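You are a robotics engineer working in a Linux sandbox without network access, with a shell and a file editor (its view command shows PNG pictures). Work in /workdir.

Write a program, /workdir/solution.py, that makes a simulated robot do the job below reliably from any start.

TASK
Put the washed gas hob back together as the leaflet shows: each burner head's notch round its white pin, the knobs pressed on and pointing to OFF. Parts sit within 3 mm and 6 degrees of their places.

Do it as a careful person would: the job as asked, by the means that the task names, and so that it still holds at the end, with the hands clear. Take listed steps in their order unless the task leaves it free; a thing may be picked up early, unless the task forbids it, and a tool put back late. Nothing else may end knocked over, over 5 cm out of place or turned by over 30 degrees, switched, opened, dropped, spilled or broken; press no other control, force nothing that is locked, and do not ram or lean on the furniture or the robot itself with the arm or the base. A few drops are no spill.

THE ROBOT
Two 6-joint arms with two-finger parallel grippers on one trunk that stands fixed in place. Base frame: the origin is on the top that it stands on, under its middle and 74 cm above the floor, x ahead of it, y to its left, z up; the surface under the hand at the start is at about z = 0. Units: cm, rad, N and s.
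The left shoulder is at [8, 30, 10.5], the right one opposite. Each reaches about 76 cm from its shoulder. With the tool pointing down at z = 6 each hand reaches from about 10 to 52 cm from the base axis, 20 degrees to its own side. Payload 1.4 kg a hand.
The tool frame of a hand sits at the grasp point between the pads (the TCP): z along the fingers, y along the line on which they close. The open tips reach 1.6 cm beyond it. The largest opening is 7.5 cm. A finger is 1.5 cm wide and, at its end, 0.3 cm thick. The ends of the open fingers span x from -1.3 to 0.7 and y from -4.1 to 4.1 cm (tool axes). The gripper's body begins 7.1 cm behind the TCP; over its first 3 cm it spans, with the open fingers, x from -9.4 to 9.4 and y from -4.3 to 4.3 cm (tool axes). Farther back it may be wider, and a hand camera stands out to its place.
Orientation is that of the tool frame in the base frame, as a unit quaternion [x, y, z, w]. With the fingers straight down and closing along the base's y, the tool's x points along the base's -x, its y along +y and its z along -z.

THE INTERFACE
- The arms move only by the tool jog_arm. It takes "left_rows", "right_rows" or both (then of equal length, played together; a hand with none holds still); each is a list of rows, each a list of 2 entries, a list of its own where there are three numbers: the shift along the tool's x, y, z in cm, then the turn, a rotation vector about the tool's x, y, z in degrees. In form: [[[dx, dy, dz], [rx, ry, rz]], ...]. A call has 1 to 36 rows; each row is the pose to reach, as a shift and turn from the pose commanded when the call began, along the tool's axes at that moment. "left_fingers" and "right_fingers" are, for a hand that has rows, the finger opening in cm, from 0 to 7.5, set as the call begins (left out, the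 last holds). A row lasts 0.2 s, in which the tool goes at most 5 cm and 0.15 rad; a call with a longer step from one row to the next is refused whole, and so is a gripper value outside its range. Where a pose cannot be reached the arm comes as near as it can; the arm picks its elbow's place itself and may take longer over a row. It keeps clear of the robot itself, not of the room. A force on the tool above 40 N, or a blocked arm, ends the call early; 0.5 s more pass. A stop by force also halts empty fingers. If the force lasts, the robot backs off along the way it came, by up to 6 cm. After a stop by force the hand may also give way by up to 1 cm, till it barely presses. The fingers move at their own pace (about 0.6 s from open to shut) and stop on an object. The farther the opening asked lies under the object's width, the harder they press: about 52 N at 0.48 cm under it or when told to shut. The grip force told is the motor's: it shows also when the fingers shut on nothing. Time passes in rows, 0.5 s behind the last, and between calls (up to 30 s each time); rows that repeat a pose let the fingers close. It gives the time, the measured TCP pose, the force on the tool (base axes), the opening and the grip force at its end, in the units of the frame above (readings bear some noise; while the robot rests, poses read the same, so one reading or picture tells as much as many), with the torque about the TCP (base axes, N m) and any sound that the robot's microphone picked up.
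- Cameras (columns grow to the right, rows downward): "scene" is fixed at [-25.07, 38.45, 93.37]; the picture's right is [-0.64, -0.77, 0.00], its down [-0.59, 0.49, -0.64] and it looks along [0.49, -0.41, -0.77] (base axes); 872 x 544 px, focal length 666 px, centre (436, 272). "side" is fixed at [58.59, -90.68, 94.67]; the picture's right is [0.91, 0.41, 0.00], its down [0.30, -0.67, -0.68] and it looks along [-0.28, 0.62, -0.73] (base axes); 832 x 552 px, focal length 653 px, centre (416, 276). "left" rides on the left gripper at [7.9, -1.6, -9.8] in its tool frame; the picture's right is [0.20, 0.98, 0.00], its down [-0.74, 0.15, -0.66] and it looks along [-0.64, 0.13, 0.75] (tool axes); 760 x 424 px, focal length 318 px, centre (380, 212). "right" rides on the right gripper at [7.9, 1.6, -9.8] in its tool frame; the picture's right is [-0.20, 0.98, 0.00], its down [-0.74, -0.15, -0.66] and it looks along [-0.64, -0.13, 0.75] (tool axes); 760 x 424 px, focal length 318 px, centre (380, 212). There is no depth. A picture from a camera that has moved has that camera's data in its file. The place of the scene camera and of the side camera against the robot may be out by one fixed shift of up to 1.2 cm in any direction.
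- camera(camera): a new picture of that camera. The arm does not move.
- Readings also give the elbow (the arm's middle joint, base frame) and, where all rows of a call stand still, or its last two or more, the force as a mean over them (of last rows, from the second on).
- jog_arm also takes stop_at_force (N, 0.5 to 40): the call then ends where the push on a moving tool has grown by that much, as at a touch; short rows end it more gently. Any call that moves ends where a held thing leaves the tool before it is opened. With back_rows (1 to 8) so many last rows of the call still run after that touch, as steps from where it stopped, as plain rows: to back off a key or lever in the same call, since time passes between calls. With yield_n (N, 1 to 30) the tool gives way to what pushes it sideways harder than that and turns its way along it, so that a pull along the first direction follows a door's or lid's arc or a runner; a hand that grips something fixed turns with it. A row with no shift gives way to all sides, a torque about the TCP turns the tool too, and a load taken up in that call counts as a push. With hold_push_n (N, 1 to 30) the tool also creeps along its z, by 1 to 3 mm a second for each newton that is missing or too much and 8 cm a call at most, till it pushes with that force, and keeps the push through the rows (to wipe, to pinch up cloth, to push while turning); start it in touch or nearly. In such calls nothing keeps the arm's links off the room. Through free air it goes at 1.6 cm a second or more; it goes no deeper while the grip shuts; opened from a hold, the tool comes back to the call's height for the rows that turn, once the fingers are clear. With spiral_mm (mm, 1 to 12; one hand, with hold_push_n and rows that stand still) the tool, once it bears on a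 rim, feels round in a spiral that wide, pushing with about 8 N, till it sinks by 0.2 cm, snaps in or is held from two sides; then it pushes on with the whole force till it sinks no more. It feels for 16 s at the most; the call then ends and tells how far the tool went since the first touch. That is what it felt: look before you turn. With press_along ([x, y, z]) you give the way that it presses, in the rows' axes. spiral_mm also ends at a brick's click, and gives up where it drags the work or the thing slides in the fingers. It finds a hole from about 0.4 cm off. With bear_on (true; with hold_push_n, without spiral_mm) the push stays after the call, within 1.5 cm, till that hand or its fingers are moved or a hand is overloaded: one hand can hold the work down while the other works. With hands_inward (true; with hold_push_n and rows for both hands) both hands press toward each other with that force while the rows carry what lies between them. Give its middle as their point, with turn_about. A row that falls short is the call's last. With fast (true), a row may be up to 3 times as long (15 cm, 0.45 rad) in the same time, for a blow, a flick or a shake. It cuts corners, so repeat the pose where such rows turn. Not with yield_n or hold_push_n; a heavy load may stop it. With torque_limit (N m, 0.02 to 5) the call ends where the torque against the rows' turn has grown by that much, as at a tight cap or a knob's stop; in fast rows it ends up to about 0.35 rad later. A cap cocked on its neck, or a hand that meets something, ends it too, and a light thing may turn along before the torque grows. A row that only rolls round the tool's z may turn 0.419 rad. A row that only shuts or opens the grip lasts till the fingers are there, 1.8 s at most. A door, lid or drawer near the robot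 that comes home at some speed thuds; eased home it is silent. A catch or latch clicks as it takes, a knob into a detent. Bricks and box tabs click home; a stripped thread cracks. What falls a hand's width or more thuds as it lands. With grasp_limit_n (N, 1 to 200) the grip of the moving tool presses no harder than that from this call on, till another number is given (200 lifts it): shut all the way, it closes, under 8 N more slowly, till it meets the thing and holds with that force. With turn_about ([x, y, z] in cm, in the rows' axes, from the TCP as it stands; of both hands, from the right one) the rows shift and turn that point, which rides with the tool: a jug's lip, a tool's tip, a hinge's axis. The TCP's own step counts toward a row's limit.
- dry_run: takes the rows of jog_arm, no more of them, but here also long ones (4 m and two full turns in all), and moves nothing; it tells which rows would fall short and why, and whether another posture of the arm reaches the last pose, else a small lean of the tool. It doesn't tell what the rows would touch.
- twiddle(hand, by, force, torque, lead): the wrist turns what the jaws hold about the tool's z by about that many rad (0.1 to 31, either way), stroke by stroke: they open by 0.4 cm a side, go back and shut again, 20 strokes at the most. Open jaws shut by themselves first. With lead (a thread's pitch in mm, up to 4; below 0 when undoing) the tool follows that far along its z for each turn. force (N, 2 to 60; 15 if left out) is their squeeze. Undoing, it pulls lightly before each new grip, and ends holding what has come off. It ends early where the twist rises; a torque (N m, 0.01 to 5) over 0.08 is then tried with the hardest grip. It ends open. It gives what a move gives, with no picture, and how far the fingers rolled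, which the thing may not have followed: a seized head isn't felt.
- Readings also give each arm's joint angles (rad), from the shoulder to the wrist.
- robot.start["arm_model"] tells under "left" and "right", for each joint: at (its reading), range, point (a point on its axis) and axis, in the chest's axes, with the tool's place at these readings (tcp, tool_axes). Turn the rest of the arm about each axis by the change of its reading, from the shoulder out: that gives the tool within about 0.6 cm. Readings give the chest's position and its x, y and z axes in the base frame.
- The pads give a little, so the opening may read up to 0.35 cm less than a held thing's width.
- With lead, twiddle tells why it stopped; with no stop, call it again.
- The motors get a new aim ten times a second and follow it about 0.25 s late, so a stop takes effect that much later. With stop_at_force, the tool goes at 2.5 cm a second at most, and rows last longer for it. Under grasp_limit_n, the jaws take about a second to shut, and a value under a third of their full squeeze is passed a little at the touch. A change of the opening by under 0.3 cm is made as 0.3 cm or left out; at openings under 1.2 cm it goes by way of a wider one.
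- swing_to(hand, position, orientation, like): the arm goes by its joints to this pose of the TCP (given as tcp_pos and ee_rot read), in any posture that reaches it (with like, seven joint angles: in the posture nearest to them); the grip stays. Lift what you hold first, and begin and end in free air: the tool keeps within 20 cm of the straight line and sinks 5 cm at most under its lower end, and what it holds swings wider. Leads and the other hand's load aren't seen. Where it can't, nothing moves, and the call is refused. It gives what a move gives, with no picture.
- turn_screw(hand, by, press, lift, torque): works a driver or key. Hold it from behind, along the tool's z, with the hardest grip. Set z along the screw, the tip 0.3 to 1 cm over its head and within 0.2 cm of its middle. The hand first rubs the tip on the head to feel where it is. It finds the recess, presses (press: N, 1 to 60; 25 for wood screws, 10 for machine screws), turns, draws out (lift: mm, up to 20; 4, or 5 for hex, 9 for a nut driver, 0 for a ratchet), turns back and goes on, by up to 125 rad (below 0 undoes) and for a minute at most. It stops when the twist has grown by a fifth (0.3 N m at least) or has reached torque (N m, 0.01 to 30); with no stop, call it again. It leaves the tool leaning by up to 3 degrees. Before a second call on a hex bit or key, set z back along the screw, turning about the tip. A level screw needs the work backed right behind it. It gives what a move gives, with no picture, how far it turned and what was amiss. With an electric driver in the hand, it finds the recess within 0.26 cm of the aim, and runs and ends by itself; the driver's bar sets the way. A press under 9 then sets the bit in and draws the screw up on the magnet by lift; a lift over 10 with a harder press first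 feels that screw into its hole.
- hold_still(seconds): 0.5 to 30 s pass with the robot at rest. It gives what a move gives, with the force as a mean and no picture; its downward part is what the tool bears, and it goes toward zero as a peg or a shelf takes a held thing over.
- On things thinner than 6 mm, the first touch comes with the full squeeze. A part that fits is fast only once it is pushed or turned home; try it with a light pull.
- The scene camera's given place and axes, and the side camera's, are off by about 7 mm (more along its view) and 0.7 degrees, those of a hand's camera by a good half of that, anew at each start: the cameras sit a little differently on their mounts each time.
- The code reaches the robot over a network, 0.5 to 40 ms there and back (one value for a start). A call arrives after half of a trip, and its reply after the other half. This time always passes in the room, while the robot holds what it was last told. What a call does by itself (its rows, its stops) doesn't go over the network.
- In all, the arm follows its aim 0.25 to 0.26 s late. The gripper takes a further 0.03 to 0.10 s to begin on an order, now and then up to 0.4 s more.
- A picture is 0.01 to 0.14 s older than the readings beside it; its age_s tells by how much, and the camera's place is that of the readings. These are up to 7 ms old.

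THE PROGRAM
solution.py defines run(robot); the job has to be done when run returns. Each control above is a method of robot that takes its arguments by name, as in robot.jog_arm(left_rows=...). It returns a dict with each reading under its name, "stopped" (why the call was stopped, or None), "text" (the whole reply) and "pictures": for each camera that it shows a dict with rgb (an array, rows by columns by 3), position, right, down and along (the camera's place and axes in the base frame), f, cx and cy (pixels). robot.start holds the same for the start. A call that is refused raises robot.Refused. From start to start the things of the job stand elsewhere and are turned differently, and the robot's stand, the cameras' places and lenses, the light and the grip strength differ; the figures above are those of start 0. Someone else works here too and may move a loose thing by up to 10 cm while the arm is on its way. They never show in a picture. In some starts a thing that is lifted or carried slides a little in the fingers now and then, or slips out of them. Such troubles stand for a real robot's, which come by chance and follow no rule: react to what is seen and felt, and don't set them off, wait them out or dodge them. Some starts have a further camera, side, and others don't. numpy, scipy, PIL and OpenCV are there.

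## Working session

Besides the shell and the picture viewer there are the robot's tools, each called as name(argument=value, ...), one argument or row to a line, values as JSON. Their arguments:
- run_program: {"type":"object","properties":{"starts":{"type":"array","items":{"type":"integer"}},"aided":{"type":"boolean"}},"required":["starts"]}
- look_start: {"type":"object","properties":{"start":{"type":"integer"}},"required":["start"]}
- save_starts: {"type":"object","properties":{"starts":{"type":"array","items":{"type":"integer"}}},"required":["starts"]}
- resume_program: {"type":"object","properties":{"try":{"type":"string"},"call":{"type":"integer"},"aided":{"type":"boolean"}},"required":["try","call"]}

Start 0 reads:
t: 0.0
left_tcp_pos: [39.27, 29.57, 12.58]
left_ee_rot: [-0.001, 1.0, -0.003, -0.011]
left_contact_force: [-1.0, -0.7, -0.2]
left_moment: [0.02, -0.02, -0.02]
left_gripper_width: 7.5
left_finger_force: 0.1
left_joint angles: [0.009, 0.431, 0.0, 1.299, 1.433, 1.564, 0.01]
left_elbow: [19.01, 29.92, 34.51]
right_tcp_pos: [39.31, -29.65, 12.78]
right_ee_rot: [0.002, 1.0, 0.003, -0.013]
right_contact_force: [0.0, 0.8, -0.4]
right_moment: [0.0, 0.01, 0.0]
right_gripper_width: 7.5
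right_finger_force: 0.1
right_joint angles: [0.007, 0.44, 0.0, 1.281, 1.449, 1.566, 0.01]
right_elbow: [19.2, -29.9, 34.39]
chest position: [0.01, -0.0, 10.5]
chest axes: [[1.0, 0.0, 0.0], [0.0, 1.0, 0.0], [0.0, 0.0, 1.0]]
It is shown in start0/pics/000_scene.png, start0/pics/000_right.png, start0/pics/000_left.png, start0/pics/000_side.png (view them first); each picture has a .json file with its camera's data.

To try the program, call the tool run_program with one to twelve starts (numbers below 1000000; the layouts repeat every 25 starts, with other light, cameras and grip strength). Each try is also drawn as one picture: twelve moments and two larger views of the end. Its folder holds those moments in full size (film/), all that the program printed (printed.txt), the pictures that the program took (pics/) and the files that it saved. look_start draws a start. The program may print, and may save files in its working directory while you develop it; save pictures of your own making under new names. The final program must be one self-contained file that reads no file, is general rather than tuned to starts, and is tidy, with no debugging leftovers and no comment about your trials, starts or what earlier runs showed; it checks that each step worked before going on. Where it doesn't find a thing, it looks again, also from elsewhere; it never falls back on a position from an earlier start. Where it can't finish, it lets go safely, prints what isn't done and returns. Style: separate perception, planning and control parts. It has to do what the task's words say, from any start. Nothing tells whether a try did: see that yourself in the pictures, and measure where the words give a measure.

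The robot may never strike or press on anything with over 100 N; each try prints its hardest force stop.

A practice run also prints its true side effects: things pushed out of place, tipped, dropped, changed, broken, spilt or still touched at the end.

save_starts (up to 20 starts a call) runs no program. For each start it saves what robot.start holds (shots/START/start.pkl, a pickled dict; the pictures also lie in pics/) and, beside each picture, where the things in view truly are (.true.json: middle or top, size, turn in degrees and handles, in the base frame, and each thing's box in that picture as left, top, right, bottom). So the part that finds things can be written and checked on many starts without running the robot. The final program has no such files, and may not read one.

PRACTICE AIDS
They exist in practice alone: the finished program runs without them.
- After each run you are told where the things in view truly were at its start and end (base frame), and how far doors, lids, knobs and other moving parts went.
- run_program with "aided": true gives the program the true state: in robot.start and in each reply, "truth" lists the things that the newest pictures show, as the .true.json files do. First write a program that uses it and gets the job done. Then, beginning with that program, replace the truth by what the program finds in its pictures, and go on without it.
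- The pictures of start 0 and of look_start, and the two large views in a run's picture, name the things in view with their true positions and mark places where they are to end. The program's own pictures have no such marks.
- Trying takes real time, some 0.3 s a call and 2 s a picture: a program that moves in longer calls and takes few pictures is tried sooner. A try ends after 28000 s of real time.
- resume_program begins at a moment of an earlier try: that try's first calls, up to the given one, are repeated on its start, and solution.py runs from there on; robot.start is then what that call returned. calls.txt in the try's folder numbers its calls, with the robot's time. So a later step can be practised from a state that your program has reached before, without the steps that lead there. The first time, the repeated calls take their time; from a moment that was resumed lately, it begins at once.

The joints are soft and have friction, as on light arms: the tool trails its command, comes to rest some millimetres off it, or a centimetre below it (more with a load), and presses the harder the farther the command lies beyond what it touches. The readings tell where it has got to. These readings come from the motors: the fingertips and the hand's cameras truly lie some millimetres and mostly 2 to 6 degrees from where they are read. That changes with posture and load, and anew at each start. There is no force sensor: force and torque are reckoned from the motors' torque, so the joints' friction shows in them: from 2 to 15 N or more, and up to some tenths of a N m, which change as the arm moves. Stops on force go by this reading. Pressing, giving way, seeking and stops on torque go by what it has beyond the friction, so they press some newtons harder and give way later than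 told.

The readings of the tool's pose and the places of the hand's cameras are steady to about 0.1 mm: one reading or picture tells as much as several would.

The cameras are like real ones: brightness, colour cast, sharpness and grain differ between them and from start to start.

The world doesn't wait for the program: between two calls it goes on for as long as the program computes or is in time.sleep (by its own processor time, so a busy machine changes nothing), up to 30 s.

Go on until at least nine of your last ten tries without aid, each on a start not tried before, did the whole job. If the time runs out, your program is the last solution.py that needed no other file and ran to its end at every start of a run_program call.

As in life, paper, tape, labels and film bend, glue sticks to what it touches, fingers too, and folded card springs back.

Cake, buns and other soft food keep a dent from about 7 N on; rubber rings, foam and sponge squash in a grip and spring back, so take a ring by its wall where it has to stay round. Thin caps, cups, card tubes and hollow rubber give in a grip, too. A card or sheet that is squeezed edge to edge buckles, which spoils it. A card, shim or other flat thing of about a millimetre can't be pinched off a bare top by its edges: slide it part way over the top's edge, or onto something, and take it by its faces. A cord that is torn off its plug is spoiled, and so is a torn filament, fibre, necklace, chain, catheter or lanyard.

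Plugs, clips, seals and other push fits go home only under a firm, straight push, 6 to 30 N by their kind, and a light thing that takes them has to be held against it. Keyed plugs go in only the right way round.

```bash
cd /workdir; ls -laR . | head -50; nproc; free -g; python3 -c "import numpy, scipy, cv2, PIL; print(numpy.__version__, scipy.__version__, cv2.__version__, PIL.__version__)"; python3 --version; pip list 2>/dev/null
```

```text
.:
total 16
drwxr-xr-x  4 agent agent 4096 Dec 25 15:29 .
drwxr-xr-x 22 root  root  4096 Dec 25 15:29 ..
drwxr-xr-x  2 agent agent 4096 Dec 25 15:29 pics
drwxr-xr-x  3 agent agent 4096 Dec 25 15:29 start0

./pics:
total 8
drwxr-xr-x 2 agent agent 4096 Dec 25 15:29 .
drwxr-xr-x 4 agent agent 4096 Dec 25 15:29 ..

./start0:
total 12
drwxr-xr-x 3 agent agent 4096 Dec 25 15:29 .
drwxr-xr-x 4 agent agent 4096 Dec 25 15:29 ..
drwxr-xr-x 2 agent agent 4096 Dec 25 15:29 pics

./start0/pics:
total 2376
drwxr-xr-x 2 agent agent   4096 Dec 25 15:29 .
drwxr-xr-x 3 agent agent   4096 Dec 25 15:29 ..
-rw-r--r-- 1 agent agent    193 Jan  1  1970 000_left.json
-rw-r--r-- 1 agent agent 465901 Jan  1  1970 000_left.png
-rw-r--r-- 1 agent agent    196 Jan  1  1970 000_right.json
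-rw-r--r-- 1 agent agent 397377 Jan  1  1970 000_right.png
-rw-r--r-- 1 agent agent    196 Jan  1  1970 000_scene.json
-rw-r--r-- 1 agent agent 818246 Jan  1  1970 000_scene.png
-rw-r--r-- 1 agent agent    194 Jan  1  1970 000_side.json
-rw-r--r-- 1 agent agent 719240 Jan  1  1970 000_side.png
2
               total        used        free      shared  buff/cache   available
Mem:               3           0           3           0           0           3
Swap:              0           0           0
2.3.5 1.16.1 4.12.0 12.3.0
Python 3.13.15
```

View /workdir/start0/pics/000_scene.png

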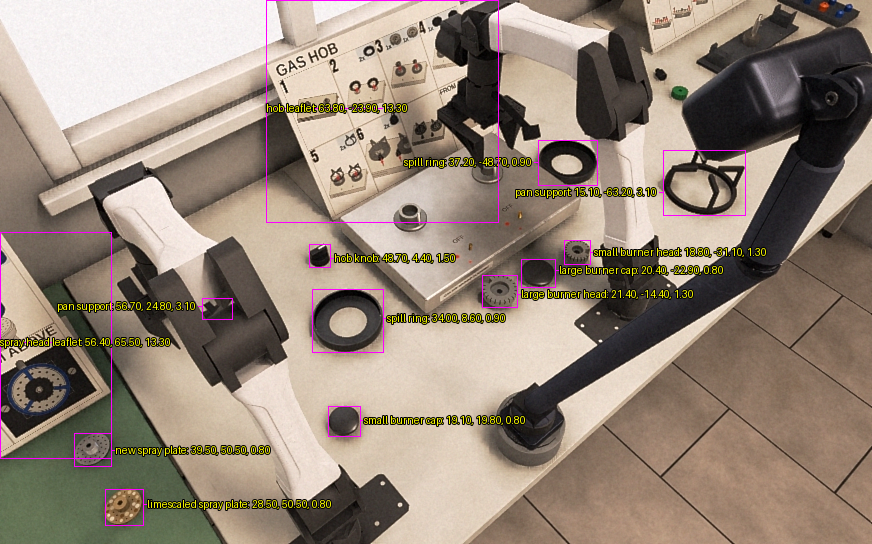

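View /workdir/start0/pics/000_side.png

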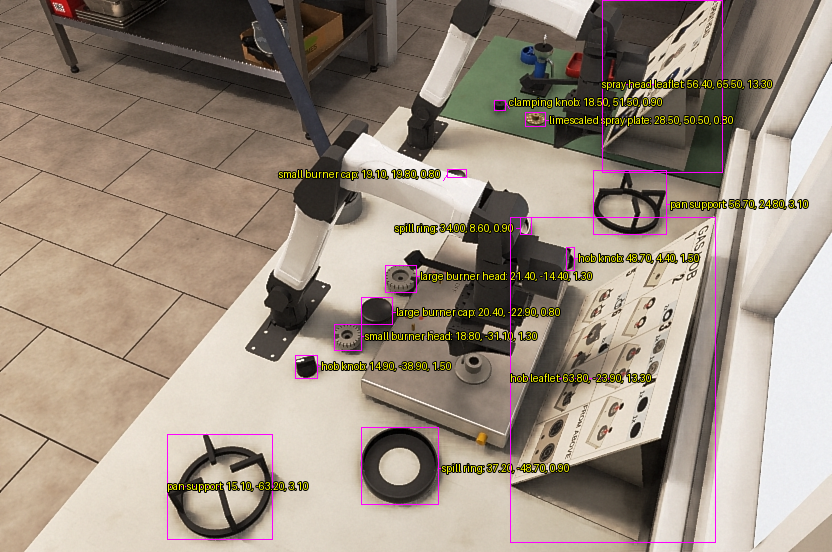

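View /workdir/start0/pics/000_left.png

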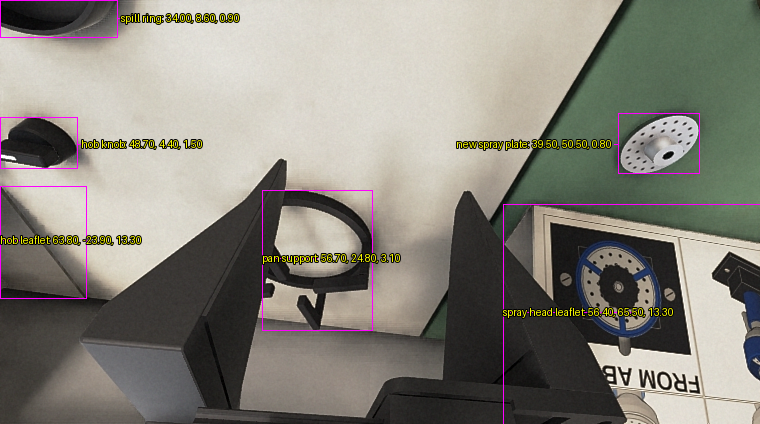

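View /workdir/start0/pics/000_right.png

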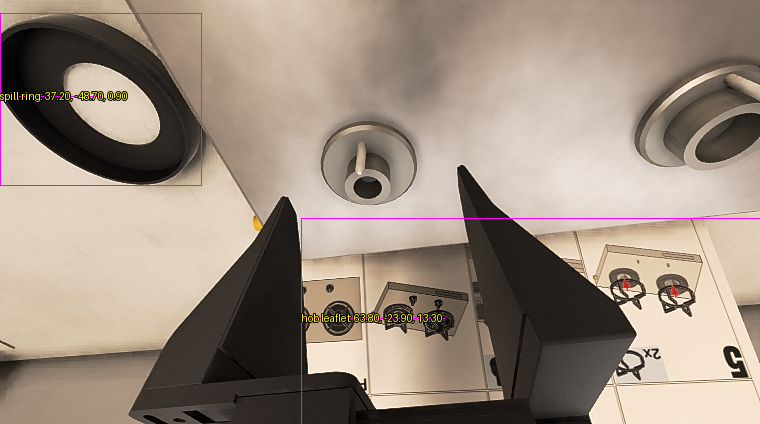

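save_starts(
  starts=[0,1,2,3,4,5,6,7,8,9,10,11,12,13,14,15,16,17,18,19],
)

```text
shots/0: start.pkl, pics/000_scene.true.json, pics/000_right.true.json, pics/000_left.true.json, pics/000_side.true.json
shots/1: start.pkl, pics/000_scene.true.json, pics/000_right.true.json, pics/000_left.true.json, pics/000_side.true.json
shots/2: start.pkl, pics/000_scene.true.json, pics/000_right.true.json, pics/000_left.true.json, pics/000_side.true.json
shots/3: start.pkl, pics/000_scene.true.json, pics/000_right.true.json, pics/000_left.true.json, pics/000_side.true.json
shots/4: start.pkl, pics/000_scene.true.json, pics/000_right.true.json, pics/000_left.true.json, pics/000_side.true.json
shots/5: start.pkl, pics/000_scene.true.json, pics/000_right.true.json, pics/000_left.true.json, pics/000_side.true.json
shots/6: start.pkl, pics/000_scene.true.json, pics/000_right.true.json, pics/000_left.true.json, pics/000_side.true.json
shots/7: start.pkl, pics/000_scene.true.json, pics/000_right.true.json, pics/000_left.true.json, pics/000_side.true.json
shots/8: start.pkl, pics/000_scene.true.json, pics/000_right.true.json, pics/000_left.true.json, pics/000_side.true.json
shots/9: start.pkl, pics/000_scene.true.json, pics/000_right.true.json, pics/000_left.true.json, pics/000_side.true.json
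shots/10: start.pkl, pics/000_scene.true.json, pics/000_right.true.json, pics/000_left.true.json, pics/000_side.true.json
shots/11: start.pkl, pics/000_scene.true.json, pics/000_right.true.json, pics/000_left.true.json, pics/000_side.true.json
shots/12: start.pkl, pics/000_scene.true.json, pics/000_right.true.json, pics/000_left.true.json, pics/000_side.true.json
shots/13: start.pkl, pics/000_scene.true.json, pics/000_right.true.json, pics/000_left.true.json, pics/000_side.true.json
shots/14: start.pkl, pics/000_scene.true.json, pics/000_right.true.json, pics/000_left.true.json, pics/000_side.true.json
shots/15: start.pkl, pics/000_scene.true.json, pics/000_right.true.json, pics/000_left.true.json, pics/000_side.true.json
shots/16: start.pkl, pics/000_scene.true.json, pics/000_right.true.json, pics/000_left.true.json, pics/000_side.true.json
shots/17: start.pkl, pics/000_scene.true.json, pics/000_right.true.json, pics/000_left.true.json, pics/000_side.true.json
shots/18: start.pkl, pics/000_scene.true.json, pics/000_right.true.json, pics/000_left.true.json, pics/000_side.true.json
shots/19: start.pkl, pics/000_scene.true.json, pics/000_right.true.json, pics/000_left.true.json, pics/000_side.true.json
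```

```bash
cd /workdir; cat start0/pics/*.json
```

```text
{"position": [31.61, 27.99, 22.75], "right": [-0.204, 0.979, -0.003], "down": [0.7522, 0.1587, 0.6395], "along": [0.6265, 0.1282, -0.7688], "f": 317.7, "cx": 380.0, "cy": 212.0, "age_s": 0.033}{"position": [31.7, -28.09, 22.7], "right": [0.2075, 0.9782, -0.0019], "down": [0.7554, -0.1589, 0.6358], "along": [0.6216, -0.1334, -0.7719], "f": 317.7, "cx": 380.0, "cy": 212.0, "age_s": 0.043}{"position": [-25.07, 38.45, 93.37], "right": [-0.642, -0.7667, 0.0], "down": [-0.5883, 0.4926, -0.6413], "along": [0.4917, -0.4117, -0.7673], "f": 665.9, "cx": 436.0, "cy": 272.0, "age_s": 0.081}{"position": [58.59, -90.68, 94.67], "right": [0.9109, 0.4127, 0.0], "down": [0.3025, -0.6677, -0.6802], "along": [-0.2807, 0.6196, -0.733], "f": 652.9, "cx": 416.0, "cy": 276.0, "age_s": 0.077}
```

save_starts(
  starts=[20,21,22,23,24],
)

```text
shots/20: start.pkl, pics/000_scene.true.json, pics/000_right.true.json, pics/000_left.true.json, pics/000_side.true.json
shots/21: start.pkl, pics/000_scene.true.json, pics/000_right.true.json, pics/000_left.true.json, pics/000_side.true.json
shots/22: start.pkl, pics/000_scene.true.json, pics/000_right.true.json, pics/000_left.true.json, pics/000_side.true.json
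shots/23: start.pkl, pics/000_scene.true.json, pics/000_right.true.json, pics/000_left.true.json, pics/000_side.true.json
shots/24: start.pkl, pics/000_scene.true.json, pics/000_right.true.json, pics/000_left.true.json, pics/000_side.true.json
```

```bash
cd /workdir; ls -la shots/0 shots/0/pics; cat shots/0/pics/000_scene.true.json; echo; python3 -c "
import pickle
d=pickle.load(open('shots/0/start.pkl','rb'))
for k,v in d.items():
    if k=='pictures':
        for c,p in v.items(): print(c,{a:(b if a!='rgb' else b.shape) for a,b in p.items()})
    else: print(k,':',v)
"
```

```text
shots/0:
total 4644
drwxr-xr-x  3 agent agent    4096 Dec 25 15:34 .
drwxr-xr-x 27 agent agent    4096 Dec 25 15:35 ..
drwxr-xr-x  2 agent agent    4096 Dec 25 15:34 pics
-rw-r--r--  1 agent agent 4739373 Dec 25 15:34 start.pkl

shots/0/pics:
total 2440
drwxr-xr-x 2 agent agent   4096 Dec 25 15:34 .
drwxr-xr-x 3 agent agent   4096 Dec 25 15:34 ..
-rw-r--r-- 1 agent agent    193 Jan  1  1970 000_left.json
-rw-r--r-- 1 agent agent 483564 Jan  1  1970 000_left.png
-rw-r--r-- 1 agent agent   2199 Jan  1  1970 000_left.true.json
-rw-r--r-- 1 agent agent    196 Jan  1  1970 000_right.json
-rw-r--r-- 1 agent agent 413676 Jan  1  1970 000_right.png
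-rw-r--r-- 1 agent agent   2091 Jan  1  1970 000_right.true.json
-rw-r--r-- 1 agent agent    196 Jan  1  1970 000_scene.json
-rw-r--r-- 1 agent agent 831510 Jan  1  1970 000_scene.png
-rw-r--r-- 1 agent agent   2408 Jan  1  1970 000_scene.true.json
-rw-r--r-- 1 agent agent    194 Jan  1  1970 000_side.json
-rw-r--r-- 1 agent agent 716837 Jan  1  1970 000_side.png
-rw-r--r-- 1 agent agent   2440 Jan  1  1970 000_side.true.json
{"time_s": 0.0, "things": [{"name": "spill ring", "centre": [34.0, 8.6, 0.9], "size": [11.8, 11.8, 1.8], "yaw": -135.0, "tilt": 0, "foot_top_z": [0.0, 1.8], "box": [312, 289, 383, 352]}, {"name": "large burner head", "centre": [21.4, -14.4, 1.3], "size": [5.6, 5.6, 2.6], "yaw": 97.0, "tilt": 0, "foot_top_z": [0.0, 2.6], "box": [482, 275, 517, 307]}, {"name": "large burner cap", "centre": [20.4, -22.9, 0.8], "size": [5.8, 5.8, 1.5], "yaw": 177.0, "tilt": 0, "foot_top_z": [0.0, 1.5], "box": [521, 259, 555, 287]}, {"name": "pan support", "centre": [56.7, 24.8, 3.1], "size": [13.8, 13.8, 6.2], "yaw": 157.0, "tilt": 0, "foot_top_z": [0.0, 6.2], "box": [202, 298, 232, 319]}, {"name": "spill ring", "centre": [37.2, -48.7, 0.9], "size": [11.8, 11.8, 1.8], "yaw": -81.0, "tilt": 0, "foot_top_z": [0.0, 1.8], "box": [538, 140, 597, 185]}, {"name": "small burner head", "centre": [18.8, -31.1, 1.3], "size": [4.5, 4.4, 2.6], "yaw": -55.0, "tilt": 0, "foot_top_z": [0.0, 2.6], "box": [564, 240, 590, 264]}, {"name": "small burner cap", "centre": [19.1, 19.8, 0.8], "size": [4.6, 4.6, 1.5], "yaw": -8.0, "tilt": 0, "foot_top_z": [0.0, 1.5], "box": [328, 406, 360, 436]}, {"name": "pan support", "centre": [15.1, -63.2, 3.1], "size": [13.8, 13.8, 6.2], "yaw": 94.0, "tilt": 0, "foot_top_z": [0.0, 6.2], "box": [663, 150, 745, 215]}, {"name": "hob knob", "centre": [48.7, 4.4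, 1.5], "size": [3.6, 3.6, 2.9], "yaw": 179.0, "tilt": 0, "foot_top_z": [0.0, 2.9], "box": [309, 244, 330, 267]}, {"name": "hob knob", "centre": [14.9, -38.9, 1.5], "size": [3.6, 3.6, 2.9], "yaw": 134.0, "tilt": 0, "foot_top_z": [0.0, 2.9]}, {"name": "new spray plate", "centre": [39.5, 50.5, 0.8], "size": [4.9, 4.9, 1.6], "yaw": -90.0, "tilt": 0, "foot_top_z": [0.0, 1.6], "box": [74, 433, 111, 466]}, {"name": "hob leaflet", "centre": [63.8, -23.9, 13.3], "size": [42.0, 19.3, 26.5], "yaw": -92.0, "tilt": 0, "foot_top_z": [0.0, 26.5], "box": [266, 0, 498, 222]}, {"name": "limescaled spray plate", "centre": [28.5, 50.5, 0.8], "size": [4.9, 4.9, 1.6], "yaw": -90.0, "tilt": 0, "foot_top_z": [0.0, 1.6], "box": [105, 489, 143, 525]}, {"name": "clamping knob", "centre": [18.5, 51.5, 0.9], "size": [2.8, 2.8, 1.7], "yaw": -90.0, "tilt": 0, "foot_top_z": [0.0, 1.7]}, {"name": "spray head leaflet", "centre": [56.4, 65.5, 13.3], "size": [42.0, 19.3, 26.5], "yaw": -90.0, "tilt": 0, "foot_top_z": [0.0, 26.5], "box": [0, 232, 111, 458]}]}
stopped : None
text : t: 0.0
left_tcp_pos: [39.27, 29.57, 12.58]
left_ee_rot: [-0.001, 1.0, -0.003, -0.011]
left_contact_force: [-1.0, -0.7, -0.2]
left_moment: [0.02, -0.02, -0.02]
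left_gripper_width: 7.5
left_finger_force: 0.1
left_joint angles: [0.009, 0.431, 0.0, 1.299, 1.433, 1.564, 0.01]
left_elbow: [19.01, 29.92, 34.51]
right_tcp_pos: [39.31, -29.65, 12.78]
right_ee_rot: [0.002, 1.0, 0.003, -0.013]
right_contact_force: [0.0, 0.8, -0.4]
right_moment: [0.0, 0.01, 0.0]
right_gripper_width: 7.5
right_finger_force: 0.1
right_joint angles: [0.007, 0.44, 0.0, 1.281, 1.449, 1.566, 0.01]
right_elbow: [19.2, -29.9, 34.39]
chest position: [0.01, -0.0, 10.5]
chest axes: [[1.0, 0.0, 0.0], [0.0, 1.0, 0.0], [0.0, 0.0, 1.0]]
t : 0.0
left_tcp_pos : [39.27, 29.57, 12.58]
left_ee_rot : [-0.001, 1.0, -0.003, -0.011]
left_contact_force : [-1.0, -0.7, -0.2]
left_moment : [0.02, -0.02, -0.02]
left_gripper_width : 7.5
left_finger_force : 0.1
left_joint angles : [0.009, 0.431, 0.0, 1.299, 1.433, 1.564, 0.01]
left_elbow : [19.01, 29.92, 34.51]
right_tcp_pos : [39.31, -29.65, 12.78]
right_ee_rot : [0.002, 1.0, 0.003, -0.013]
right_contact_force : [0.0, 0.8, -0.4]
right_moment : [0.0, 0.01, 0.0]
right_gripper_width : 7.5
right_finger_force : 0.1
right_joint angles : [0.007, 0.44, 0.0, 1.281, 1.449, 1.566, 0.01]
right_elbow : [19.2, -29.9, 34.39]
chest position : [0.01, -0.0, 10.5]
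chest axes : [[1.0, 0.0, 0.0], [0.0, 1.0, 0.0], [0.0, 0.0, 1.0]]
scene {'position': array([-25.07,  38.45,  93.37]), 'right': array([-0.642 , -0.7667,  0.    ]), 'down': array([-0.5883,  0.4926, -0.6413]), 'along': array([ 0.4917, -0.4117, -0.7673]), 'f': 665.9, 'cx': 436.0, 'cy': 272.0, 'age_s': 0.081, 'rgb': (544, 872, 3)}
right {'position': array([ 31.7 , -28.09,  22.7 ]), 'right': array([ 0.2075,  0.9782, -0.0019]), 'down': array([ 0.7554, -0.1589,  0.6358]), 'along': array([ 0.6216, -0.1334, -0.7719]), 'f': 317.7, 'cx': 380.0, 'cy': 212.0, 'age_s': 0.043, 'rgb': (424, 760, 3)}
left {'position': array([31.61, 27.99, 22.75]), 'right': array([-0.204,  0.979, -0.003]), 'down': array([0.7522, 0.1587, 0.6395]), 'along': array([ 0.6265,  0.1282, -0.7688]), 'f': 317.7, 'cx': 380.0, 'cy': 212.0, 'age_s': 0.033, 'rgb': (424, 760, 3)}
side {'position': array([ 58.59, -90.68,  94.67]), 'right': array([0.9109, 0.4127, 0.    ]), 'down': array([ 0.3025, -0.6677, -0.6802]), 'along': array([-0.2807,  0.6196, -0.733 ]), 'f': 652.9, 'cx': 416.0, 'cy': 276.0, 'age_s': 0.077, 'rgb': (552, 832, 3)}
arm_model : {'left': {'at': [0.00838, 0.43179, 0.0, 1.2987, 1.43222, 1.56416, 0.0103], 'range': [[-2.58309, 3.01942], [-1.53589, 2.05949], [0.0, 0.0], [0.03491, 3.05433], [-1.53589, 1.53589], [0.03491, 3.10669], [-2.05949, 2.05949]], 'point': [[6.0, 30.0, -4.09], [8.0, 29.98, 0.0], [8.0, 29.98, 0.0], [19.05, 29.89, 23.98], [44.19, 29.68, 26.01], [47.98, 29.65, 18.53], [43.96, 29.66, 15.08]], 'axis': [[0.0, 0.0, -1.0], [0.0083, 1.0, 0.0], [0.0, 0.0, 0.0], [0.0083, 1.0, 0.0], [0.0083, 1.0, 0.0], [0.9997, -0.0083, -0.0212], [0.0213, 0.0064, 0.9998]], 'slides': [False, False, False, False, False, False, False], 'tcp': [39.28, 29.57, 2.08], 'tool_axes': [[-0.9998, -0.002, 0.0213], [-0.0021, 1.0, -0.0064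], [-0.0213, -0.0064, -0.9998]]}, 'right': {'at': [0.0075, 0.4393, 0.0, 1.28125, 1.44793, 1.56608, 0.01082], 'range': [[-2.58309, 3.01942], [-1.53589, 2.05949], [0.0, 0.0], [0.03491, 3.05433], [-1.53589, 1.53589], [0.03491, 3.10669], [-2.05949, 2.05949]], 'point': [[6.0, -30.0, -4.09], [8.0, -29.98, 0.0], [8.0, -29.98, 0.0], [19.23, -29.9, 23.9], [44.35, -29.71, 26.17], [48.1, -29.68, 18.67], [44.05, -29.7, 15.25]], 'axis': [[0.0, 0.0, 1.0], [-0.0075, 1.0, 0.0], [0.0, 0.0, 0.0], [-0.0075, 1.0, 0.0], [-0.0075, 1.0, 0.0], [-0.9996, -0.0075, 0.027], [-0.027, 0.0046, -0.9996]], 'slides': [False, False, False, False, False, False, False], 'tcp': [39.3, -29.62, 2.27], 'tool_axes': [[-0.9996, 0.0033, 0.027], [0.0034, 1.0, 0.0045], [-0.027, 0.0046, -0.9996]]}}
```

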